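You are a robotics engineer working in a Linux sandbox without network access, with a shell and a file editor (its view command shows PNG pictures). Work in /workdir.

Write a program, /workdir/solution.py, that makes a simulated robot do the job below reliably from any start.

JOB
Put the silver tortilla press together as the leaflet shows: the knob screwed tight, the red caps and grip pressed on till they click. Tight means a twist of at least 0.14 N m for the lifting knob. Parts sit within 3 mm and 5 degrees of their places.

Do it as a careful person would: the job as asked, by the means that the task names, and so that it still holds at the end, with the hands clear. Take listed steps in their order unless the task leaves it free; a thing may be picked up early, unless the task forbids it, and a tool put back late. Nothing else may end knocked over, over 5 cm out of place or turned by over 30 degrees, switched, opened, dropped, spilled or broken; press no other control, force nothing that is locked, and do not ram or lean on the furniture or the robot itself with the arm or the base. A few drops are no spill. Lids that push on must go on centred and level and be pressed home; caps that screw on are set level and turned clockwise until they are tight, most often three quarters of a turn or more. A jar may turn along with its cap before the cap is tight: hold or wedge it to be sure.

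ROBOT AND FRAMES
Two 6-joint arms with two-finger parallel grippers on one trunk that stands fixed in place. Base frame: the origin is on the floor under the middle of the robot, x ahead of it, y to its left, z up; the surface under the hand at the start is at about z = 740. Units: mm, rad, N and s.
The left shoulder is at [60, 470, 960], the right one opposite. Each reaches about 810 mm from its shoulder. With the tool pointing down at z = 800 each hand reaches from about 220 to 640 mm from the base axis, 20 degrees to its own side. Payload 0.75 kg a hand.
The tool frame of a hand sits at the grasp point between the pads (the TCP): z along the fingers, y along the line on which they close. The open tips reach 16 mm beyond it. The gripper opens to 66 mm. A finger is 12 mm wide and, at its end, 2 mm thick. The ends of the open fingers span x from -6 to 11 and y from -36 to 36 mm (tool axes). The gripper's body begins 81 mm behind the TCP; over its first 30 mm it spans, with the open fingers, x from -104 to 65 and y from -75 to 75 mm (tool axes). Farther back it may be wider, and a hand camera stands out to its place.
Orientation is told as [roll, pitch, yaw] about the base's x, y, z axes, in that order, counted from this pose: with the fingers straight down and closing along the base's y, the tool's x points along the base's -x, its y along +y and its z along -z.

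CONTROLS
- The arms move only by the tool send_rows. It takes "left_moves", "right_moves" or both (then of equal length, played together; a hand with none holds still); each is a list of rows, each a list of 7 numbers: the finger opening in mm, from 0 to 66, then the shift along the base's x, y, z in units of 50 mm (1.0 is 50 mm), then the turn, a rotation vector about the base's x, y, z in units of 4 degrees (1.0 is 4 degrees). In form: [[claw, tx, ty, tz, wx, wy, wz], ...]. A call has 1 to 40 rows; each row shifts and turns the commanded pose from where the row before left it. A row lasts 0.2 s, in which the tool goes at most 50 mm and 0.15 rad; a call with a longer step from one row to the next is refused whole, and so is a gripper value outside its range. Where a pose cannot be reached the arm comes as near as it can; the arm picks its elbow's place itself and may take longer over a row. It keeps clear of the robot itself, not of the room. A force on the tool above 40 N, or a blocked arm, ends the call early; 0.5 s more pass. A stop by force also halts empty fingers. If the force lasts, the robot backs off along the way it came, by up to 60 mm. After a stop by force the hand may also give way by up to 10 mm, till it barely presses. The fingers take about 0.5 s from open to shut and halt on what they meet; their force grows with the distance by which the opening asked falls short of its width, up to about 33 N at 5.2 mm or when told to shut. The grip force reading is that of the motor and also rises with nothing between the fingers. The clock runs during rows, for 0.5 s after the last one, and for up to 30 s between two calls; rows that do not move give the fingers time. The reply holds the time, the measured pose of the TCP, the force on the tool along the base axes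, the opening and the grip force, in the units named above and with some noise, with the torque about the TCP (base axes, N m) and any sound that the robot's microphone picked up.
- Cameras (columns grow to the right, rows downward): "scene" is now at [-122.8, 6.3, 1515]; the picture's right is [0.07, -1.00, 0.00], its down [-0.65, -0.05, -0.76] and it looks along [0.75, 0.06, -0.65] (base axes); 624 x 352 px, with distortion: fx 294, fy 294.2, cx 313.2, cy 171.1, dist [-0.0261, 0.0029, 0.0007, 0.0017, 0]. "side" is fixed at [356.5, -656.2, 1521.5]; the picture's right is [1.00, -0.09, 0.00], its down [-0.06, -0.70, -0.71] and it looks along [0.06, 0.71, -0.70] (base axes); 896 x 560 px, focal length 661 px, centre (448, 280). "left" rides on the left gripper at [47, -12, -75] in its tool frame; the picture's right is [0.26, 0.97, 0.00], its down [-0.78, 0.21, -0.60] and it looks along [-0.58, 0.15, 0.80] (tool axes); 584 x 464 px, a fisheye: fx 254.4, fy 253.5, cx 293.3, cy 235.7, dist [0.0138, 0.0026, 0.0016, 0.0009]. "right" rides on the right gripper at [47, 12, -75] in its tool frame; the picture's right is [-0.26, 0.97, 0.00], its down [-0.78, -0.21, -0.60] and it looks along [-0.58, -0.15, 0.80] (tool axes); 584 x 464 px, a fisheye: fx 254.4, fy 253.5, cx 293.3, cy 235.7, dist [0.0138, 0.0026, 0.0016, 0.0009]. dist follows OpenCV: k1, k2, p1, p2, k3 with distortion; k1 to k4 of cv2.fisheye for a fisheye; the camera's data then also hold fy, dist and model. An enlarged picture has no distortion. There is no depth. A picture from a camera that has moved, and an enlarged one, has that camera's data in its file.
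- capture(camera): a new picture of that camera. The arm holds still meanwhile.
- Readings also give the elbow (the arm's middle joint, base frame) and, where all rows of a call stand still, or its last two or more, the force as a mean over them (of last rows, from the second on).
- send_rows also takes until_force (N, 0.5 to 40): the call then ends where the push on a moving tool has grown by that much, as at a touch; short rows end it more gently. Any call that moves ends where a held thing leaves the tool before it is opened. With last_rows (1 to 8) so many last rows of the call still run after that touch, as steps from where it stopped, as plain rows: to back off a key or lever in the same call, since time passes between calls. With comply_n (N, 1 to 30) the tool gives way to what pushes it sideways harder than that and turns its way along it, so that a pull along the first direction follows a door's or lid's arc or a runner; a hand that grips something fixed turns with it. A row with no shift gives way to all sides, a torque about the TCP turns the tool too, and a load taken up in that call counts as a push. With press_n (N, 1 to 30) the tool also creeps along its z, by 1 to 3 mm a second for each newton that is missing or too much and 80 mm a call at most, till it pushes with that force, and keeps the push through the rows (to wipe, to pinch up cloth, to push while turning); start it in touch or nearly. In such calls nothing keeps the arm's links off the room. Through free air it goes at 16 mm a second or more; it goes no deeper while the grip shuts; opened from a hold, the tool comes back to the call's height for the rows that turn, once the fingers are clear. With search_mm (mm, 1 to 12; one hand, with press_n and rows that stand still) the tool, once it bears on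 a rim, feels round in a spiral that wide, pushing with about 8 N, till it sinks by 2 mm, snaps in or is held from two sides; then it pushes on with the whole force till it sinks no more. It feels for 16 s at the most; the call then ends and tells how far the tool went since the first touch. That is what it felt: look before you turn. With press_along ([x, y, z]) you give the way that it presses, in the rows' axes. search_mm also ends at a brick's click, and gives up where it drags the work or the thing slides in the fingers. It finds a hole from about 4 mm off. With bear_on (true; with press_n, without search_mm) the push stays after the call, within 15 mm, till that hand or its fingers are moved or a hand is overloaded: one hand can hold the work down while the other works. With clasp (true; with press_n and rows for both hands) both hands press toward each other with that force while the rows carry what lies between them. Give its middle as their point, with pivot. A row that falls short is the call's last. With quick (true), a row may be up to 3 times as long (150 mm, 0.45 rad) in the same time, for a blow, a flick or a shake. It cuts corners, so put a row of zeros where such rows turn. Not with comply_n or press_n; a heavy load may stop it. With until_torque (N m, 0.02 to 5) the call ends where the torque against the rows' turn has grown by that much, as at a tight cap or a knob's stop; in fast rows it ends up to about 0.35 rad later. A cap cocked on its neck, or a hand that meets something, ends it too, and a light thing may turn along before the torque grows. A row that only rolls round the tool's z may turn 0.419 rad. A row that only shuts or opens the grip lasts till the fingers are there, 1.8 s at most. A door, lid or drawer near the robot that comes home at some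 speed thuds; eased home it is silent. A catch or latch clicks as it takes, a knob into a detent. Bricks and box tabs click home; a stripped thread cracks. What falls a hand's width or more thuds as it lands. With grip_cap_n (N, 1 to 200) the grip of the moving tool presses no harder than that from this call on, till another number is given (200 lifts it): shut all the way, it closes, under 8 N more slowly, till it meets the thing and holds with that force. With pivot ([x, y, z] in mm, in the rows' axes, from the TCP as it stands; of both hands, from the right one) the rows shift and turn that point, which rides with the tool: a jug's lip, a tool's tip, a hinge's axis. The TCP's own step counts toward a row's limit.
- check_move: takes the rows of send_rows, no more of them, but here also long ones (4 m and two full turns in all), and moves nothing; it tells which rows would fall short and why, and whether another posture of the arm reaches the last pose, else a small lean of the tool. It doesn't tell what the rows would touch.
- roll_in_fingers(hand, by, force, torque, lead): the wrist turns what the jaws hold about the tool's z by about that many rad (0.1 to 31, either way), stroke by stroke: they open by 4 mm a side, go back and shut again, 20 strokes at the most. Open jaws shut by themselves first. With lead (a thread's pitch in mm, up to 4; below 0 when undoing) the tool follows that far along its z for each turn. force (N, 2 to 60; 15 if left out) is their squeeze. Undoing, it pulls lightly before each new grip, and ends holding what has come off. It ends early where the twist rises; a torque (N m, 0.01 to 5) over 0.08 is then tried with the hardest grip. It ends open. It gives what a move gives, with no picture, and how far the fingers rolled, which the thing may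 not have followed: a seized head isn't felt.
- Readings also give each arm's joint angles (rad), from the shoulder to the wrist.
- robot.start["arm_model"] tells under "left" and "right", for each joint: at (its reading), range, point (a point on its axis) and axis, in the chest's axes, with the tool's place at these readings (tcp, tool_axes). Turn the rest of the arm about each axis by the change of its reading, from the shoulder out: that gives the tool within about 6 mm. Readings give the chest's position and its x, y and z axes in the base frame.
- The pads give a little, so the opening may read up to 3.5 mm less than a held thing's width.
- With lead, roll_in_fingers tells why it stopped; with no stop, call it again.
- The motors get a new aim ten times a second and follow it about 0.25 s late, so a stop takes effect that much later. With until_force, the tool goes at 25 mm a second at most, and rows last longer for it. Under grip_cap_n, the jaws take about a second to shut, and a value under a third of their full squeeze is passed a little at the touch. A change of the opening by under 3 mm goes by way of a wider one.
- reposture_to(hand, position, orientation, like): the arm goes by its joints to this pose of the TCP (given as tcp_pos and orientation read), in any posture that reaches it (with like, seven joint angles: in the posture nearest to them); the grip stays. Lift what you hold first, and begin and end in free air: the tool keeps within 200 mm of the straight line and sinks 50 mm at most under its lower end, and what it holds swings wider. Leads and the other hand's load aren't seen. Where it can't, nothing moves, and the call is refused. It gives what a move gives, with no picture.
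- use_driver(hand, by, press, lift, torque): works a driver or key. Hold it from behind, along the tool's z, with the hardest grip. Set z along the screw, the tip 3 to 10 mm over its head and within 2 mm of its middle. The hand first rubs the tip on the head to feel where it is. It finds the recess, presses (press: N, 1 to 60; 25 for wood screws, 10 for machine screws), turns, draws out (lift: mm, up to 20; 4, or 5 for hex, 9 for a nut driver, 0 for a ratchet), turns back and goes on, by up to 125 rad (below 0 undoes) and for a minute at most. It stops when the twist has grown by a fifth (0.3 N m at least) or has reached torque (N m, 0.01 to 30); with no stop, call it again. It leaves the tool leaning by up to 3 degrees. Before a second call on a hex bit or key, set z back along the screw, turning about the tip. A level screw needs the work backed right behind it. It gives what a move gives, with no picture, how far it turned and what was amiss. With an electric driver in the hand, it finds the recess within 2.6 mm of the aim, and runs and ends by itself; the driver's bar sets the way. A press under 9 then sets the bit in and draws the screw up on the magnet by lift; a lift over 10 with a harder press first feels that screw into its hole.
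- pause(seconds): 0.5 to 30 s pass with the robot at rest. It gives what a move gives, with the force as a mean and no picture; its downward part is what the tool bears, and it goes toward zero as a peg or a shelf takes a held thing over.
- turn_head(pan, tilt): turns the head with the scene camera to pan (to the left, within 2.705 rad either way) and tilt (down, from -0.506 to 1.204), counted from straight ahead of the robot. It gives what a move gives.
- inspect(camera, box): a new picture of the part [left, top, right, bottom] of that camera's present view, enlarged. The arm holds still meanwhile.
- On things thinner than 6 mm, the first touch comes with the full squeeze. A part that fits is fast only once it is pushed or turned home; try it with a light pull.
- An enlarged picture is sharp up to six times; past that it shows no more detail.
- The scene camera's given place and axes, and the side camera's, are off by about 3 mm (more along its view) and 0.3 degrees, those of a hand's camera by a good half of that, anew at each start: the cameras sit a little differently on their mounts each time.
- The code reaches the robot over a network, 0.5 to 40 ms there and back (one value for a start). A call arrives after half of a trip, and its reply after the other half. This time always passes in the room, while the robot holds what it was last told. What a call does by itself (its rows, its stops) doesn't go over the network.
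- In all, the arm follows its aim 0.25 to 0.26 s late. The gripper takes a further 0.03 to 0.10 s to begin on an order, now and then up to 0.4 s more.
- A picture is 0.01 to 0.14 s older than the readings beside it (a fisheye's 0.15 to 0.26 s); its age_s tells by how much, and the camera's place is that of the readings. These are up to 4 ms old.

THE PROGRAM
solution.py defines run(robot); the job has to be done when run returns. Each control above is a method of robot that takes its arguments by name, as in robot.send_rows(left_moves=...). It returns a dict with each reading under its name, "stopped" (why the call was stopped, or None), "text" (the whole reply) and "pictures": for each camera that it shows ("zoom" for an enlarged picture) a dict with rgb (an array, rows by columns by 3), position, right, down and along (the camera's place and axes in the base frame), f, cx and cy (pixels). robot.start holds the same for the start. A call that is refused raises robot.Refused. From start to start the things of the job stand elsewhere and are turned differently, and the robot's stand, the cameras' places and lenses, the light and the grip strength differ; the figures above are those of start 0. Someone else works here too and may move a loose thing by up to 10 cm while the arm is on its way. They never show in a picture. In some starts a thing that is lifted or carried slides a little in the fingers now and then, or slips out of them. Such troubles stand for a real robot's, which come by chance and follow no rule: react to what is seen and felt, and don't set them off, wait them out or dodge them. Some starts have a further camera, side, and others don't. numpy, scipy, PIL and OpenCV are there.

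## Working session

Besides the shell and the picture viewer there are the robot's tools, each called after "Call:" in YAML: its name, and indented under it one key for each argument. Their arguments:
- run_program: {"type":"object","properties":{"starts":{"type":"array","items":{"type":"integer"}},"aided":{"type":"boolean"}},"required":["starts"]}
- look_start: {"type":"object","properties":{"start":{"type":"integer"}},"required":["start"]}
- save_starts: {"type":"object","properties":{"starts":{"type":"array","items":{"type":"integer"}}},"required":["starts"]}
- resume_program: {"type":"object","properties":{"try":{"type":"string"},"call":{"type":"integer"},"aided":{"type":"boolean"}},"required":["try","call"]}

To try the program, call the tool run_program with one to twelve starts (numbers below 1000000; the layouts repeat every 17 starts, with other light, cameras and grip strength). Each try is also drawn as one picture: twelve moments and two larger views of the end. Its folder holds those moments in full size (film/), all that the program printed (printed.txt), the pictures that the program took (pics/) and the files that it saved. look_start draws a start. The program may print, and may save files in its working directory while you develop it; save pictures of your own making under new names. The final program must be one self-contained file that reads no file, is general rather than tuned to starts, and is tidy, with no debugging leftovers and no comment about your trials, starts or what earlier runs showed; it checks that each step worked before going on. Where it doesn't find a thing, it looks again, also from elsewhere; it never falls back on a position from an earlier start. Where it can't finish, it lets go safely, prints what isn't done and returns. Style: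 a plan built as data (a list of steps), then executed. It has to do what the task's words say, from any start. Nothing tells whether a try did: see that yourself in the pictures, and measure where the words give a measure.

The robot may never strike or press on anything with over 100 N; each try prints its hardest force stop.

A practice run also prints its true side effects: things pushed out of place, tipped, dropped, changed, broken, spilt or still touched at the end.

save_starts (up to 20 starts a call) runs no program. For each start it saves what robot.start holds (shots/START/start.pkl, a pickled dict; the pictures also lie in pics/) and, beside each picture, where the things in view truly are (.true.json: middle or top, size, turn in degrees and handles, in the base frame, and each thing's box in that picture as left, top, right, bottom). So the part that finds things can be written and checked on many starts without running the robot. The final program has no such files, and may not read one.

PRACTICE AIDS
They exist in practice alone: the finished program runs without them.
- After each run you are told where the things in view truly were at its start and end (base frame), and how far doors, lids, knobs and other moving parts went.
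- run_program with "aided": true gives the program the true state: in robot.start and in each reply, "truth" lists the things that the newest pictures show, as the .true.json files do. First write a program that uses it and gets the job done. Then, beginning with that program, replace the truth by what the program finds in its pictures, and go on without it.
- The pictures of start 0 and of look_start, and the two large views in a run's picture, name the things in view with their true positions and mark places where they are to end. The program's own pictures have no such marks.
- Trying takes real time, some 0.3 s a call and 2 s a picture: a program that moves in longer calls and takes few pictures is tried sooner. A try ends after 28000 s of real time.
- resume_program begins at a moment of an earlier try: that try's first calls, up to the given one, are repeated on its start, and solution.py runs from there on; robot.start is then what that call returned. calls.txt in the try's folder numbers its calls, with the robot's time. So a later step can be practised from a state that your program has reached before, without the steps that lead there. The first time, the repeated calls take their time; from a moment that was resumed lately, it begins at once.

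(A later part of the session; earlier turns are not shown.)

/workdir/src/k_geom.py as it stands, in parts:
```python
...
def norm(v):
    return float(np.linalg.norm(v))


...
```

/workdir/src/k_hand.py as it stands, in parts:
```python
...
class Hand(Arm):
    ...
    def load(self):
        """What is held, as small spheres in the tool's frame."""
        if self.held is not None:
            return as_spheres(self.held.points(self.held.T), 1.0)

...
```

```bash
cd /workdir; cat src/k_room.py src/k_kinds.py; python - <<'E'
import pickle,numpy as np
a=pickle.load(open('/tmp/ev_old_0.pk','rb'));b=pickle.load(open('/tmp/ev_new_0.pk','rb'))
print(len(a),len(b))
ta=tb=0
for k in a:
    if k in b:
        x,y=a[k],b[k]
        ta+=x[4];tb+=y[4]
        d=np.linalg.norm(np.array(x[3])-np.array(y[3]))
        if d>2 or abs(x[1]-y[1])>0.08:
            print(k,x[0],round(x[1],2),round(y[1],2),round(d,1),[(round(q,2),c) for q,c in x[2]],[(round(q,2),c) for q,c in y[2]])
print(ta,tb)
E
```

```text
def balls(xs, ys, zs, r):
    """Spheres (x, y, z, r) that fill a box."""
    def spread(a, b):
        return np.linspace(a + r, b - r, int(np.ceil((b - a - 2 * r) / (1.4 * r) + 0.9))) if b - a > 2 * r else [(a + b) / 2]
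    return [(x, y, z, r) for x in spread(*xs) for y in spread(*ys) for z in spread(*zs)]


def as_spheres(points, r):
    return np.c_[points, np.full(len(points), r)]


def finger_balls():
    found = []
    for z, r in ((15.5, 1.5), (11, 2), (5, 2.7), (-2, 3.6), (-11, 4.8), (-22, 6.2), (-35, 7.8), (-50, 10), (-66, 12)):
        s = min((17 - z) / 67, 1)
        found += balls((-4.5 - 24.5 * s, 6 + 22 * s), (r + 5.7 * s,) * 2, (z, z), r)
    return np.array(found)


FINGER = finger_balls()
PALM = np.array(balls((-24, 34), (-77, 77), (-102, -76), 13) + balls((-112, -63), (-24, 24), (-142, -93), 12)
                + [(0, 0, z, 34) for z in (-130, -165, -200)] + [(-48, 0, -122, 18)]) + (0, 0, 0, 6)


class Thing(Frame):
    """A part of the job or a piece of the room, at its pose in the room, in a hand or on another part."""

    def __init__(self, name, solid, T=np.eye(4), parent=None):
        super().__init__(T, parent=parent, solid=solid)
        self.name = name

    def attach(self, parent, T=None):
        if T is None:
            T = self.world if parent is None else inv(parent.world) @ self.world
        self.T, self.parent = pose(rot(rotvec(T[:3, :3])), T[:3, 3]), parent

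    def rides_on(self, frame):
        return self.parent is frame or (isinstance(self.parent, Thing) and self.parent.rides_on(frame))


def gap_to(spheres, obstacles, enough=60.0):
    """The least distance between the spheres and the (inverse pose, solid) obstacles."""
    gap = enough
    for back, solid in obstacles:
        p = apply(back, spheres[:, :3])
        near = np.maximum(solid.low - p, p - solid.high).max(1) < gap + spheres[:, 3]
        if near.any():
            gap = min(gap, (-solid.depth(p[near]) - spheres[near, 3]).min())
    return gap


def gap_between(a, b):
    return (cdist(a[:, :3], b[:, :3]) - a[:, 3:] - b[:, 3]).min()


class Part(Thing):
    def __init__(self, kind):
        super().__init__(kind.name, kind.solid)
        self.kind, self.seat, self.missed = kind, None, []
        self.found = self.seen_close = self.fast = False

    @property
    def root(self):
        return self.parent.root if isinstance(self.parent, Part) else self

    @property
    def middle(self):
        return apply(self.world, self.solid.centre)

    def points(self, T=None):
        return apply(self.world if T is None else T, self.kind.points)


def shadow(*points):
    """The convex patch of the floor under the points."""
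    return cv2.convexHull(np.vstack(points)[:, :2].astype(np.float32))


def below(spheres, height):
    """The middles of the spheres that reach below a height, or else of the lowest ones."""
    bottoms = spheres[:, 2] - spheres[:, 3]
    return spheres[bottoms < max(height, bottoms.min() + 10), :3]


def apart(zone, points):
    """The least distance of the points from a list of patches; negative within one."""
    return min([-cv2.pointPolygonTest(patch, (float(x), float(y)), True) for patch in zone for x, y, _ in points] + [1e3])


class Room:
    """Everything that the hands must keep clear of."""

    def __init__(self):
        self.table = Thing('table', block((0, 1200), (-1500, 1500), (600, TABLE)))
        trunk = Solid(300.0).box((-400, 192), (-900, 900), (600, 840)).box((-400, -10), (-250, 250), (840, 1800))
        for y in (-470, 470):
            trunk.rod((60, y, 0), Z, (840, 1000), 70)
        self.trunk = Thing('trunk', trunk.done())
        self.fixed = [self.table, self.trunk]
        self.board = Thing('board', BOARD)
        self.sockets = Thing('sockets', Solid(300.0), parent=self.board)
        for x in (-125, -65):
            self.sockets.solid.rod((x, -350, 0), Z, (BOARD_TOP, 796), 10.5)
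        for y in (200, 300):
            self.sockets.solid.box((-92, -58), (y - 7, y + 7), (BOARD_TOP, 762))
        self.sockets.solid.rod((-124, 154, 0), Z, (BOARD_TOP, 772), 7).done()
        self.parts, self.drift, self.doubt, self.latched = [], np.zeros(3), 9.0, False

    def hear(self, sounds):
        """A part snaps as it goes home, and pops as it comes out again."""
        home, out = max(sounds.rfind('snap'), sounds.rfind('click')), sounds.rfind('pop')
        self.latched = self.latched if home == out else home > out

    def lay_out(self, T):
        """T: the middle of the board at floor level, y along its length. The rest of the bench is laid out by it."""
        self.board.T = T
        leaflet = Solid(300.0).prism((-205, 205), [(-180, TABLE), (-375, TABLE), (-375, 1040), (-345, 1040)], T=turn(90))
        self.fixed[2:] = [self.board, self.sockets] + [Thing(name, solid, np.eye(4), self.board) for name, solid in (
            ('leaflet', leaflet.done()),
            ('wall', block((-800, 600), (585, 900), (0, 2000))), ('back wall', block((380, 900), (-2000, 900), (0, 2000))),
            ('jars', block((-158, -58), (-630, -460), (TABLE, 822))), ('boxes', block((-400, 200), (-1200, -615), (TABLE, 900))))]

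    def shift(self, d):
        """Moves the board and all that stands loose to where the hands see them."""
        self.drift, self.doubt = self.drift + d, max(0.7 * self.doubt, 2.5)
        for thing in [self.board] + [p for p in self.parts if p.parent is None]:
            thing.T = shifted(thing.T, d)

    def obstacles(self, *without):
        """All but the given things and what rides on them."""
        return [(inv(t.world), t.solid) for t in self.fixed + [p for p in self.parts if p.found]
                if not any(t is w or t.rides_on(w) for w in without)]

    def riders(self, part):
        """(pose on the part, solid) of what rides on it."""
        return [(inv(part.world) @ p.world, p.solid) for p in self.parts if p.rides_on(part)]

    def holders(self, kind):
        """The poses in which the board's sockets and rests hold a part of this kind."""
        poses = {PIN: [pose(None, (x, -350, BOARD_TOP)) for x in (-125, -65)],
                 LEVER: [pose(rot(Z * a), (-75, 266 - 94.5 * np.cos(a), 770)) for a in (np.pi, 0)]}
        return [self.board.T @ T for T in poses.get(kind, [])]

    def in_holder(self, kind, T):
        return any(norm(H[:3, 3] - T[:3, 3]) < 14 for H in self.holders(kind))

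    def inward(self, p):
        """How far points lie within the board's edge."""
        return (vec(165, 390) - np.abs(apply(inv(self.board.T), p)[..., :2])).min(-1)

    def on_floor(self, p, radius=0.0):
        """The points of the board or the table under the given ones."""
        return p * (1, 1, 0) + np.where(self.inward(p) > -radius, BOARD_TOP, TABLE)[..., None] * Z

    def places(self, step):
        """A grid over the part of the bench where things of the job may lie."""
        p = apply(self.board.T, grid(X, Y, 570, step))
        x, y, _ = apply(inv(self.board.T), p).T
        return self.on_floor(p[(p[:, 0] > 190) & (x < 215) & (y < 540)])

    def settled(self, kind, T):
        """The pose in which a part at T would rest across the board's edge; None if it does not lie across it."""
        p, middle = apply(T, kind.points), apply(T, kind.solid.centre)
        floor = self.on_floor(p)[:, 2]
        if np.ptp(floor):
            arms = np.c_[(p - middle)[:, :2], np.ones(len(p))]
            lift = linprog(Z, -arms, p[:, 2] - floor, bounds=[(-0.3, 0.3), (-0.3, 0.3), (None, None)]).x
            return pose(rot(np.cross(lift, Z)), middle + lift * Z) @ shifted(T, -middle)

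    def standing(self, T):
        """The base's pose with its feet down, as seen from above the same."""
        flat = pose(rot(Z * np.arctan2(T[1, 0], T[0, 0])), T[:3, 3] * (1, 1, 0))
        z = self.on_floor(apply(flat, FEET), 7.0)[:, 2]
        slope = z @ FEET / (4 * 56 ** 2)
        return shifted(flat @ pose(rot(np.cross(slope, Z))), z.mean() * Z)
PINCH = vec(0.7, 0, 11)


class Grasp:
    """The tool's pose on a part, with the pads pinching it at a point where it is so wide; a shallow one has a cost."""

    def __init__(self, point, approach, closing, width, slant, cost=0):
        R = tool_frame(approach, closing)
        self.T, self.width, self.slant, self.cost = pose(R, point - R @ PINCH), width, slant, cost


def lean(degrees, toward):
    return np.sin(np.radians(degrees)) * toward - np.cos(np.radians(degrees)) * Z


def flat_grasps(point, closing, width, slants, roll=0):
    """Pinches of two upright faces, the hand either way round."""
    R = rot(np.cross(Z, closing) * np.radians(roll))
    return [Grasp(point, R @ lean(a, np.cross(Z, closing)), k * R @ closing, width + abs(roll) / 5, a, abs(roll) / 7)
            for a in slants for k in (1, -1)]


def round_grasps(height, width, slants, cost=0):
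    """Pinches of a round part; at slant 0 the fingers point along it, to the end that goes on first."""
    return [Grasp(height * Z, lean(a, X), Y, width, a, cost) for a in slants]


class Kind:
    """A sort of part: its shape, its weight, the score of a sure sighting, the tilts at which it rests, the turns
    that leave it the same, its grasps, further grasps that only serve to slide it, and the piece of it that has a tone."""

    def __init__(self, name, solid, weight, score, tilts, turns, grasps, hauls=(), patch=None):
        self.name, self.solid, self.weight, self.score, self.tilts = name, solid, weight, score, tilts
        self.turns, self.grasps, self.hauls, self.patch = np.array(turns), grasps, hauls, patch or solid
        self.points = solid.edges[::len(solid.edges) // 90 + 1, :3]
        self.round = len(turns) > 2

    def stands(self, step, tilts=None):
        """Its resting poses about the origin, a step in degrees apart."""
        found = []
        for tilt in self.tilts if tilts is None else tilts:
            for yaw in [0] if self.round and tilt % 180 == 0 else np.arange(0, 360, step):
                R = rot(Z * np.radians(yaw)) @ rot(X * np.radians(tilt))
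                x, y, _ = R @ self.solid.centre
                found.append(pose(R, (-x, -y, -(self.solid.edges[:, :3] @ R[2]).min())))
        return found


def both_ways(*angles):
    return [k * a for a in angles for k in ((1, -1) if a else (1,))]


LEANS, SLANTS = both_ways(0, 15, 30, 40, 50, 58), both_ways(0, 20, 40, 48, 60, 75, 90, 115, 135, 150, 180)
SAME, ROUND = [turn(0)], [turn(a) for a in range(0, 360, 15)]
BASE = Kind('base', base_solid(), 16, 0.48, (0,), SAME, [],
            flat_grasps(vec(0, -FORK, 56), X, 48.4, LEANS) + flat_grasps(vec(0, FORK, 38), X, 48.4, LEANS))
LOWER = Kind('lower plate', lower_solid(), 1.2, 0.72, (0,), [turn(0), turn(180)], flat_grasps(vec(97, 0, 15), X, 12.1, LEANS))
UPPER = Kind('upper plate', upper_solid(), 6.4, 0.62, (0,), SAME, flat_grasps(vec(0, 12, 22), X, 11.6, LEANS),
             [g for roll in (0, 14, -14) for point, width in ((vec(0, 12, 27), 11.6), (vec(0, -58, 26), 11.6), (vec(0, 110, 13), 32))
              for g in flat_grasps(point, X, width, LEANS[3:], roll)])
LEVER = Kind('lever', lever_solid(), 0.9, 0.62, (-1.4,), [turn(0), pose(rot(Y * np.pi))],
             flat_grasps(vec(0, 35, -1), X, 13.8, LEANS)[1::2], flat_grasps(vec(0, 135, -1), X, 13.8, LEANS),
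             patch=Solid(6.0, 'grey').box((-5, 5), (30, 200), (5, 7)).done())
PIN = Kind('pin', pin_solid(), 0.3, 0.54, (83.3,), ROUND, round_grasps(74, 21.8, SLANTS[:-6]),
           patch=Solid(1.6, 'dark').rod((0, 0, 0), Z, (60, 80), 10.9).done())
CAP = Kind('cap', cap_solid(), 0.1, 0.66, (0, 90, 180), ROUND,
           round_grasps(13, 21.8, SLANTS[:-8]) + round_grasps(7, 21.8, SLANTS[-6:-1]) + round_grasps(17.5, 21.8, both_ways(45, 55), 6))
GRIP = Kind('grip', grip_solid(), 0.3, 0.75, (0, 90), ROUND, round_grasps(50, 24, SLANTS[:-6]))
KNOB = Kind('knob', knob_solid(), 0.2, 0.58, (0, 69.5, 90, 180), ROUND,
            round_grasps(22.5, 29.6, SLANTS[:-6]) + round_grasps(17, 29.6, SLANTS[-6:-2]))
FEET = np.array([(x, y, 0.0) for x in (-56, 56) for y in (-56, 56)])
BOARD = Solid(12.0).box((-165, 165), (-390, 390), (TABLE, BOARD_TOP), 1.0, 0.3).done()
156 156
('044_start37', '417') pin 0.9 0.97 7.4 [(np.float64(0.81), np.float64(207.7)), (np.float64(1.09), np.float64(112.8)), (np.float64(0.87), np.float64(696.3)), (np.float64(0.72), np.float64(130.0))] [(np.float64(0.83), np.float64(216.3)), (np.float64(1.05), np.float64(108.8)), (np.float64(0.86), np.float64(698.7)), (np.float64(0.9), np.float64(130.0))]
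('044_start41', '278') pin 0.65 0.95 5.8 [(np.float64(1.13), np.float64(368.20000000000005)), (np.float64(0.78), np.float64(94.8)), (np.float64(1.14), np.float64(377.59999999999997)), (np.float64(0.54), np.float64(109.60000000000001))] [(np.float64(1.1), np.float64(363.70000000000005)), (np.float64(0.87), np.float64(95.80000000000001)), (np.float64(1.07), np.float64(381.6)), (np.float64(1.0), np.float64(111.60000000000001))]
('044_start41', '338') cap 1.05 1.05 3.2 [(np.float64(0.97), np.float64(219.1)), (np.float64(1.08), np.float64(46.0)), (np.float64(1.02), np.float64(397.6)), (0.0, 0)] [(np.float64(1.27), np.float64(242.09999999999997)), (np.float64(1.08), np.float64(46.0)), (np.float64(1.1), np.float64(436.0)), (0.0, 0)]
('044_start47', '652') pin 1.0 0.52 27.0 [(np.float64(1.2), np.float64(141.39999999999998)), (np.float64(1.07), np.float64(70.4)), (np.float64(0.93), np.float64(883.8)), (np.float64(0.95), np.float64(135.8))] [(np.float64(0.74), np.float64(117.39999999999999)), (np.float64(0.49), np.float64(111.80000000000001)), (np.float64(0.94), np.float64(867.4000000000001)), (np.float64(0.57), np.float64(66.4))]
('044_start50', '598') cap 1.12 1.21 2.4 [(np.float64(1.11), np.float64(575.4000000000001)), (np.float64(1.22), np.float64(49.0)), (np.float64(0.78), np.float64(222.70000000000002)), (np.float64(1.03), np.float64(52.0))] [(np.float64(1.12), np.float64(582.7)), (np.float64(1.2), np.float64(49.0)), (np.float64(1.21), np.float64(248.3)), (np.float64(1.22), np.float64(53.0))]
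('045_start53', '381') lower plate 0.96 0.98 3.8 [(np.float64(0.9), np.float64(59.2)), (np.float64(1.09), np.float64(63.0)), (np.float64(1.15), np.float64(194.0)), (np.float64(0.9), np.float64(128.6))] [(np.float64(0.89), np.float64(57.2)), (np.float64(1.11), np.float64(64.0)), (np.float64(1.15), np.float64(201.99999999999997)), (np.float64(0.91), np.float64(128.6))]
('045_start53', '1055') cap 0.85 1.09 1.7 [(np.float64(1.08), np.float64(166.70000000000002)), (np.float64(1.2), np.float64(37.0)), (np.float64(0.81), np.float64(310.59999999999997)), (np.float64(0.0), np.float64(10.0))] [(np.float64(1.18), np.float64(176.2)), (np.float64(1.18), np.float64(37.0)), (np.float64(0.94), np.float64(338.5)), (np.float64(0.84), np.float64(9.0))]
('045_start59', '570') cap 0.9 0.9 2.2 [(np.float64(0.7), np.float64(367.3)), (np.float64(0.81), np.float64(43.0)), (np.float64(1.0), np.float64(340.40000000000003)), (np.float64(1.14), np.float64(15.0))] [(np.float64(1.06), np.float64(347.8)), (np.float64(0.82), np.float64(42.0)), (np.float64(1.03), np.float64(337.20000000000005)), (np.float64(1.15), np.float64(13.0))]
('045_start61', '843') pin 1.04 0.95 1.9 [(np.float64(0.45), np.float64(183.3)), (np.float64(1.21), np.float64(56.800000000000004)), (np.float64(1.29), np.float64(356.29999999999995)), (np.float64(1.41), np.float64(146.0))] [(np.float64(0.39), np.float64(242.4)), (np.float64(1.25), np.float64(37.60000000000001)), (np.float64(1.28), np.float64(359.29999999999995)), (np.float64(1.42), np.float64(144.0))]
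('045_start63', '519') cap 1.05 0.77 3.8 [(np.float64(0.82), np.float64(548.1)), (np.float64(1.13), np.float64(52.0)), (np.float64(0.92), np.float64(356.09999999999997)), (np.float64(0.74), np.float64(14.0))] [(np.float64(0.88), np.float64(567.5)), (np.float64(0.7), np.float64(51.0)), (np.float64(1.07), np.float64(385.1)), (np.float64(0.96), np.float64(18.0))]
('045_start63', '965') pin 0.8 1.09 30.1 [(np.float64(0.6), np.float64(199.89999999999998)), (np.float64(1.09), np.float64(118.2)), (np.float64(0.9), np.float64(895.4)), (np.float64(0.54), np.float64(136.3))] [(np.float64(1.02), np.float64(266.2)), (np.float64(1.06), np.float64(116.2)), (np.float64(0.89), np.float64(910.0)), (np.float64(1.11), np.float64(133.0))]
('045_start65', '789') pin 1.22 1.23 3.8 [(np.float64(1.1), np.float64(132.5)), (np.float64(1.3), np.float64(104.6)), (np.float64(0.97), np.float64(403.3)), (np.float64(1.15), np.float64(131.6))] [(np.float64(1.2), np.float64(127.39999999999999)), (np.float64(1.29), np.float64(109.6)), (np.float64(1.13), np.float64(494.1)), (np.float64(1.17), np.float64(132.4))]
401.1339898290001 423.41160794900014
```

```bash
cd /workdir; cat src/k_fit.py; cat dev/t25.py; cat dev/ev.py
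```

```text
class Frame:
    """A pose in its parent's frame, which a fit may change within a spread (mm and rad, its own axes)."""

    def __init__(self, T, spread=None, parent=None, solid=None):
        self.T, self.start, self.parent, self.solid = T.copy(), T.copy(), parent, solid
        self.spread = None if spread is None else np.repeat(spread, 6 // len(spread)).astype(float)
        self.score = self.count = 0.0

    @property
    def world(self):
        return self.T if self.parent is None else self.parent.world @ self.T

    def loose(self):
        above = [] if self.parent is None else self.parent.loose()
        return above + ([] if self.spread is None else [self])

    def moved(self):
        d = inv(self.start) @ self.T
        return np.r_[d[:3, 3], rotvec(d[:3, :3])]


def visible_edges(view, camera, body, blockers):
    """The body's edge points that the view shows: (points, tangents, outward normals, weights) in the camera."""
    eye = camera.world[:3, 3]
    T = body.world
    e = body.solid.outline(apply(inv(T), eye))
    M = inv(camera.world) @ T
    q = apply(M, e[:, :3])
    e = e[(e[:, 9] > 0) & (q[:, 2] > 8) & view.inside(view.pixels(q), 4)]
    if body.solid.tone != 'any':
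        e = e[np.abs(e[:, 6:9]).sum(1) + (e[:, 9] > 0.99) > 0]
    for other in [body] + [b for b in blockers if b is not body]:
        back = inv(other.world)
        if len(e):
            e = e[~other.solid.hides(apply(back @ T, e[:, :3]), apply(back, eye))]
    return apply(M, e[:, :3]), e[:, 3:6] @ M[:3, :3].T, e[:, 6:9] @ M[:3, :3].T, e[:, 9]


class Match:
    """Picture edges found across the edges of one body in one view."""

    def __init__(self, view, camera, body, blockers, reach):
        self.view, self.camera, self.body = view, camera, body
        q, t, out, self.weight = visible_edges(view, camera, body, blockers)
        self.local = apply(inv(body.world) @ camera.world, q)
        if not len(q):
            return
        self.uv = view.pixels(q)
        along = unit(view.pixels(q + 0.2 * t) - self.uv)
        self.normal = along[:, ::-1] * (1, -1)
        facing = np.sign(((view.pixels(q + 0.2 * out) - self.uv) * self.normal).sum(1))
        self.scale = view.f[0] / np.median(np.linalg.norm(q, axis=1))
        step = max(0.6, reach * self.scale / 9)
        level = int(np.clip(np.log2(step) + 0.3, 0, 3))
        s = np.arange(-24, 25) * step
        image = view.level(level, body.solid.tone)
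        centre = self.uv[:, None] + s[:, None] * self.normal[:, None]
        gap = max(1.5, step) * along[:, None]
        lanes = [view.sample(image, (centre + k * gap) / 2 ** level).reshape(len(q), len(s), -1) for k in (-1, 0, 1)]
        mean = sum(lanes) / 3
        slope = (mean[:, 2:] - mean[:, :-2]) / (2 * step / 2 ** level)
        g = np.linalg.norm(slope, axis=-1)
        crossing = np.linalg.norm(lanes[2] - lanes[0], axis=-1)[:, 1:-1] / (2 * max(1.5, step) / 2 ** level)
        clean = np.maximum(g - 1.2 * crossing, 0)
        if body.solid.tone != 'any':
            clean *= slope[..., 0] * facing[:, None] <= 0
        lo, mid, hi = g[:, :-2], g[:, 1:-1], g[:, 2:]
        peak = (mid > lo) & (mid >= hi)
        clean = clean[:, 1:-1] ** 2
        self.strength = peak * clean / (clean + 16.0)
        self.offset = s[2:-2] + step * np.clip(0.5 * (lo - hi) / np.minimum(lo - 2 * mid + hi, -1e-6), -0.5, 0.5)
        best = np.argsort(-self.strength, axis=1)[:, :10]
        self.strength, self.offset = (np.take_along_axis(a, best, 1) for a in (self.strength, self.offset))

    def gaps(self):
        """The points in the camera, their pixels, and how far from each the picture's edges lie."""
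        q = apply(inv(self.camera.world) @ self.body.world, self.local)
        uv = self.view.pixels(q)
        return q, uv, self.offset - ((uv - self.uv) * self.normal).sum(1)[:, None]

    def pull(self, reach):
        """For each point, the pixels to its likely edge and the trust in them."""
        q, uv, gap = self.gaps()
        sigma = max(reach * self.scale, 0.9)
        a = self.strength * np.exp(-0.5 * (gap / sigma) ** 2)
        total = a.sum(1) + 1e-9
        slope = np.stack([((self.view.pixels(q + 0.05 * e) - uv) * self.normal).sum(1) / 0.05 for e in (X, Y, Z)], 1)
        return (a * gap).sum(1) / total, self.weight * total / (total + 0.25), slope, sigma, a.max(1)

    def rows(self, slope, frames):
        p = apply(self.body.world, self.local)
        slope = slope @ self.camera.world[:3, :3].T
        J = np.zeros((len(p), 6 * len(frames)))
        for sign, chain in ((1, self.body.loose()), (-1, self.camera.loose())):
            for f in chain:
                T, i = f.world, 6 * frames.index(f)
                s = slope @ T[:3, :3]
                J[:, i:i + 6] += sign * np.hstack([s, np.cross(apply(inv(T), p), s)])
        return J


def adjust(matches, frames, reach, sure=False):
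    """A few steps of least squares, in which a frame far beyond its spread pulls back no harder. sure: the matches
    count in full however far off they are."""
    spread = np.concatenate([np.maximum(f.spread, 1e-5) for f in frames] + [[]])
    for _ in range(4 if frames else 0):
        moved = np.concatenate([f.moved() for f in frames])
        prior = spread ** -2.0 / np.where(spread > 1e-4, np.maximum(np.abs(moved) / (1.5 * spread), 1), 1)
        H, g = np.diag(prior), -prior * moved
        for m in matches:
            gap, trust, slope, sigma, _ = m.pull(reach)
            J = m.rows(slope, frames)
            w = trust / (2.0 * (min(sigma, 3.0) if sure else sigma)) ** 2
            H += (J.T * w) @ J
            g += (J.T * w) @ gap
        for f, d in zip(frames, (1.0 if sure else 1.3) * np.linalg.solve(H, g).reshape(-1, 6)):
            f.T = f.T @ pose(rot(d[3:]), d[:3])


def loose_frames(shots, bodies):
    return list(dict.fromkeys(f for x in list(bodies) + [c for _, c in shots] for f in x.loose()))


def fit(shots, bodies, blockers=(), reach=6.0, finest=0.25):
    """Moves the loose frames till the bodies' edges lie on those of the (view, camera) shots; scores each body."""
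    blockers = list(bodies) + list(blockers)
    while True:
        matches = [m for m in (Match(v, c, b, blockers, reach) for v, c in shots for b in bodies) if len(m.local)]
        adjust(matches, loose_frames(shots, bodies), reach)
        if reach <= finest:
            break
        reach = max(reach * 0.55, finest)
    for m in matches:
        m.count, m.hits = m.weight.sum(), m.weight @ m.pull(1.3 * reach)[4]
    for b in bodies:
        b.count = sum(m.count for m in matches if m.body is b)
        b.score = sum(m.hits for m in matches if m.body is b) / (b.count + 3)
    return matches


def sweep_scores(view, camera, body, blockers, shifts, level, most=160):
    """How well the body's edges lie on the picture's for each of its shifts in the room."""
    q, t, out, weight = (a[::len(a) // most + 1] for a in visible_edges(view, camera, body, blockers))
    if len(q) < 8:
        return np.zeros(len(shifts))
    uv = view.pixels(q)
    normal = (view.pixels(q + 0.2 * t) - uv)[:, ::-1] * (1, -1)
    normal *= np.where(((view.pixels(q + 0.2 * out) - uv) * normal).sum(1) < 0, -1, 1)[:, None]
    way = np.rint(np.arctan2(normal[:, 1], normal[:, 0]) * 8 / np.pi).astype(int) % 16
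    maps = view.edge_maps(level, body.solid.tone)
    uv = np.rint(view.pixels(q + (shifts @ camera.world[:3, :3])[:, None]) / 2 ** level).astype(int)
    u, v = np.clip(uv[..., 0], 0, maps.shape[2] - 1), np.clip(uv[..., 1], 0, maps.shape[1] - 1)
    return maps[way, v, u] @ weight / (weight.sum() + 3)


def grid(u, v, span, step):
    a = np.arange(-int(span / step + 0.5), int(span / step + 0.5) + 1) * step
    return (a[:, None, None] * u + a[None, :, None] * v).reshape(-1, 3)


def swung(body, w):
    """A stand-in for the body, turned about its parent by a rotation vector."""
    pivot = body.parent.world
    return Frame(pose(rot(w) @ pivot[:3, :3], pivot[:3, 3]) @ body.T, solid=body.solid)


def likely_poses(view, eye, body, blockers, span, turns, carried):
    """Poses of the body within span mm of its own and swung by one of the turns, likeliest first; and their step in mm.

    One that the camera's own hand carries can only have slid between the pads."""
    sight, pivot, found = apply(body.world, body.solid.centre) - eye.T[:3, 3], body.parent.world, []
    scale = view.f[0] / max(norm(sight), 40)
    level = int(np.clip(np.log2(min(span / 10, body.solid.radius / 7) * scale) + 0.3, 0, 2))
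    step = 1.4 * 2 ** level / scale
    if carried:
        shifts = grid(pivot[:3, 0], pivot[:3, 2] / 2, span, step / 1.5)
    else:
        deep = min(span / 2, 0.07 * norm(sight))
        depths = range(-2, 3) if span > 2.5 * deep else range(-1, 2)
        shifts = np.vstack([grid(*across(unit(sight)), span, step) + k * deep * unit(sight) for k in depths])
    for w in turns:
        trial = swung(body, w)
        scores = sweep_scores(view, eye, trial, blockers, shifts, level)
        scores -= 0.02 * (shifts ** 2).sum(1) / span ** 2 + 0.35 * w @ w
        for _ in range(8):
            i = scores.argmax()
            found.append((scores[i], shifted(trial.T, shifts[i])))
            scores[np.linalg.norm(shifts - shifts[i], axis=1) < 2.5 * step] = -1
    return [T for _, T in sorted(found, key=lambda x: -x[0])], step, step * scale


def seek(view, camera, body, blockers, span, turns):
    """Looks for the body close to its pose, then within span mm of it and swung by the turns; gives the best match."""
    eye, carried, middle = Frame(camera.world), camera.parent in body.loose(), apply(body.world, body.solid.centre)
    blockers, tried, best = [b for b in blockers if b is not body], [], (0.0, None)
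    for reach, swings, most in [(9.0, [0 * Z], 3)] * (not carried) + [(span, turns, 12)]:
        poses, step, pixels = likely_poses(view, eye, body, blockers, reach, swings, carried)
        for T in poses:
            marks = view.pixels(apply(inv(eye.T) @ T, body.kind.points[::8]))
            if len(tried) < most and all(np.linalg.norm(marks - other, axis=1).mean() > 1.2 * pixels for other in tried):
                tried.append(marks)
                loose = Frame(T @ inv(body.T), body.parent.spread) if carried else \
                    Frame(pose(None, apply(T, body.solid.centre)), (8.0, 0.06))
                trial = Frame(inv(loose.T) @ T, parent=loose, solid=body.solid)
                for m in fit([(view, eye)], [trial], blockers, 1.5 * step, 0.4):
                    merit = trial.score * m.count / (m.count + 8) - 0.04 * (norm(apply(trial.world, body.solid.centre) - middle) / 30) ** 2
                    best = max(best, (merit, m), key=lambda option: option[0])
                if best[0] > 1.0 * body.kind.score:
                    return best[1]
    return best[1]


def track(shots, bodies, blockers, sought, span):
    """Like fit, from a poorer guess: some bodies are first sought in each picture by itself.

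    sought: for each of them, the turns to try in the picture of the hand that carries it, and those for any other."""
    matches, frames = [], loose_frames(shots, bodies)
    for carried in (True, False):
        for view, camera, body in [(v, c, b) for v, c in shots for b in sought if (c.parent in b.loose()) == carried]:
            m = seek(view, camera, body, list(bodies) + list(blockers), 18.0 if carried else span, sought[body][not carried])
            if m is not None and m.body.score > 0.36 and m.count > 15:
                m.strength *= (np.abs(m.gaps()[2]) < 1.8) * min(1, (m.body.score / 0.6) ** 4)
                m.body, m.camera = body, camera
                matches.append(m)
        for reach in (span, span / 2, span / 4, 3.0, 1.5):
            adjust(matches, frames, reach, sure=True)
    return fit(shots, bodies, blockers, 1.6)
exec(open('/workdir/dev/ld.py').read())
_fit=fit; _seek=seek; cur={}
def seek(view,camera,body,*a):
    cur['b']=body; print(body.name,end=': '); m=_seek(view,camera,body,*a); cur.clear(); print(); return m
def fit(shots,bodies,*a):
    if cur: s0=apply(inv(cur['b'].world)@bodies[0].world,bodies[0].solid.centre)-bodies[0].solid.centre
    ms=_fit(shots,bodies,*a)
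    if cur: print(f'{bodies[0].score:.2f}/{bodies[0].count:.0f}',fm(s0,0),fm(apply(inv(cur['b'].world)@bodies[0].world,bodies[0].solid.centre)-bodies[0].solid.centre,0),end='; ')
    return ms
job,shots,hands,parts,span=look_state('045_start63','lk_965_32')
bodies=[p for p in job.room.parts if any(p.root is q.root for q in parts)]
ims=[draw_on(v,bodies,bodies+hands[0].shapes()+hands[1].shapes(),c,1.5)[:600,100:780] for v,c in shots]
cv2.imwrite('/workdir/pics/a.png',np.hstack(ims))
t=time.time(); _align(shots,hands,parts,span,0.6); print(time.time()-t)
"""ev.py TAG part n: replays saved two-hand LOST looks; writes /tmp/ev_TAG_part.pk. SRC=old/src_045 for the old code"""
import os,sys,glob
src=open('/workdir/dev/ld.py').read().replace('/workdir/src/',f"/workdir/{os.environ.get('SRC','src')}/")
exec(src)
tag,k,n=sys.argv[1],int(sys.argv[2]),int(sys.argv[3])
files=[]
for f in sorted(glob.glob('/workdir/runs/04[45]_*/log.txt')):
    run=f.split('/')[-2]; L=open(f).read().split('\n')
    for l,nx in zip(L,L[1:]):
        if (' look lr 32' in l or ' look rl 32' in l) and 'slip' in l: files.append((run,l.split()[0][1:]))
files=files[::int(os.environ.get('EVERY',1))][k::n]
last={}; _fit=fit
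def fit(*a,**k):
    last['m']=_fit(*a,**k); return last['m']
out={}
for run,c in files:
    if not os.path.exists(f'/workdir/runs/{run}/lk_{c}_32.pk'): continue
    job,shots,hands,parts,span=look_state(run,f'lk_{c}_32'); t=time.process_time()
    q=_align(shots,hands,parts,span,0.0); t=time.process_time()-t
    per=[]
    for v,cam in shots:
        for own_ in (False,True):
            ms=[m for m in last['m'] if m.view is v and hasattr(m.body,'kind') and (m.body is parts[0])==own_]
            per.append((sum(m.hits for m in ms)/(1+sum(m.count*m.body.kind.score for m in ms)),sum(m.count for m in ms)))
    out[run,c]=(parts[0].name,q,per,apply(inv(job.base.world)@parts[0].world,parts[0].solid.centre),t,[h.tool.T[:3,3] for h in hands])
    pickle.dump(out,open(f'/tmp/ev_{tag}_{k}.pk','wb'))
print(len(files),'done')
```

```bash
cd /workdir; sed -i "s/look_state('045_start63','lk_965_32')/look_state(sys.argv[1],sys.argv[2])/; 1i import sys" dev/t25.py; python dev/t25.py 044_start47 lk_652_32
```

```text
pin: 0.70/59 (-5 0 -1) (-3 1 0); 
base: 0.61/111 (-1 2 0) (-0 2 -0); 
upper plate: 0.00/0 (3 2 -3) (3 2 -3); 0.00/0 (-1 1 -1) (-1 1 -1); 0.00/0 (-5 0 -0) (-5 0 -0); 0.47/5 (-12 -1 2) (-12 1 1); 0.00/0 (0 4 -13) (0 4 -13); 0.00/0 (16 7 -18) (16 7 -18); 0.00/0 (-5 4 -11) (-5 4 -11); 0.69/17 (-22 0 -6) (-19 -2 -6); 0.00/0 (-15 24 -2) (-15 24 -2); 0.23/70 (-18 -13 -23) (-22 -4 -24); 0.00/0 (1 27 -6) (1 27 -6); 0.15/57 (-2 -13 -30) (-2 -9 -29); 
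lower plate: 0.00/1 (0 0 0) (-0 0 -0); 0.00/0 (-2 2 -2) (-2 2 -2); 0.00/0 (2 -2 2) (2 -2 2); 0.33/6 (-8 9 -10) (-6 10 -6); 0.17/24 (8 -9 10) (8 -11 11); 0.06/23 (2 -11 -11) (3 -12 -10); 0.00/0 (-2 11 11) (-2 11 11); 0.26/4 (-14 -7 5) (-14 -6 6); 0.00/0 (-9 20 1) (-9 20 1); 
base: 0.37/302 (3 -1 -1) (5 -1 -1); 0.38/298 (5 -7 -3) (6 -5 -6); 0.37/302 (5 -3 2) (5 -1 -1); 0.27/275 (14 9 10) (18 7 12); 0.39/290 (10 -6 -9) (7 -4 -7); 0.38/299 (-3 -6 -8) (6 -5 -6); 0.38/297 (-1 5 -20) (6 -5 -7); 0.38/298 (6 15 -7) (6 -2 -2); 0.39/283 (6 7 -18) (8 -2 -9); 0.37/303 (-3 -0 0) (5 -1 -1); 0.38/297 (13 15 -7) (6 -2 -2); 0.42/279 (10 0 -0) (8 -4 -6); 
upper plate: 0.50/81 (5 -1 -10) (6 -1 -10); 0.46/109 (7 -8 -5) (6 -7 -5); 0.52/77 (9 1 -7) (6 -1 -9); 0.62/23 (4 8 -18) (5 6 -20); 0.56/21 (5 8 -18) (1 8 -16); 0.41/163 (3 -4 -6) (3 -11 -4); 0.42/195 (12 -17 3) (3 -15 -2); 0.43/170 (20 -16 2) (12 -16 -2); 0.44/161 (5 -20 -3) (6 -17 -3); 0.41/186 (11 -17 3) (3 -13 -4); 0.37/102 (13 -5 -9) (11 12 -15); 0.42/161 (-0 -15 6) (3 -13 -2); 
lower plate: 0.49/101 (5 -2 -3) (7 -6 -5); 0.47/102 (7 -7 -3) (5 -9 -3); 0.45/89 (5 -5 -7) (6 -8 -4); 0.49/95 (7 -2 -3) (4 -10 -3); 0.46/60 (6 9 -15) (12 7 -16); 0.57/61 (2 7 -18) (9 8 -12); 0.46/107 (14 -6 -9) (12 -10 -2); 0.45/97 (4 -13 10) (5 -10 -2); 0.45/107 (11 -14 7) (5 -9 -3); 0.22/114 (8 -29 -12) (8 -26 -16); 0.47/79 (13 5 -21) (16 5 -21); 0.47/107 (11 -14 7) (8 -7 -3); 
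pin: 0.57/139 (-6 3 -0) (-8 6 1); 0.57/139 (-6 1 3) (-8 6 1); 0.56/138 (-2 -3 -7) (-6 3 -0); 0.42/35 (24 1 17) (26 -0 16); 0.36/52 (16 21 9) (22 24 7); 0.71/51 (16 15 17) (20 14 14); 
3.797416925430298
```

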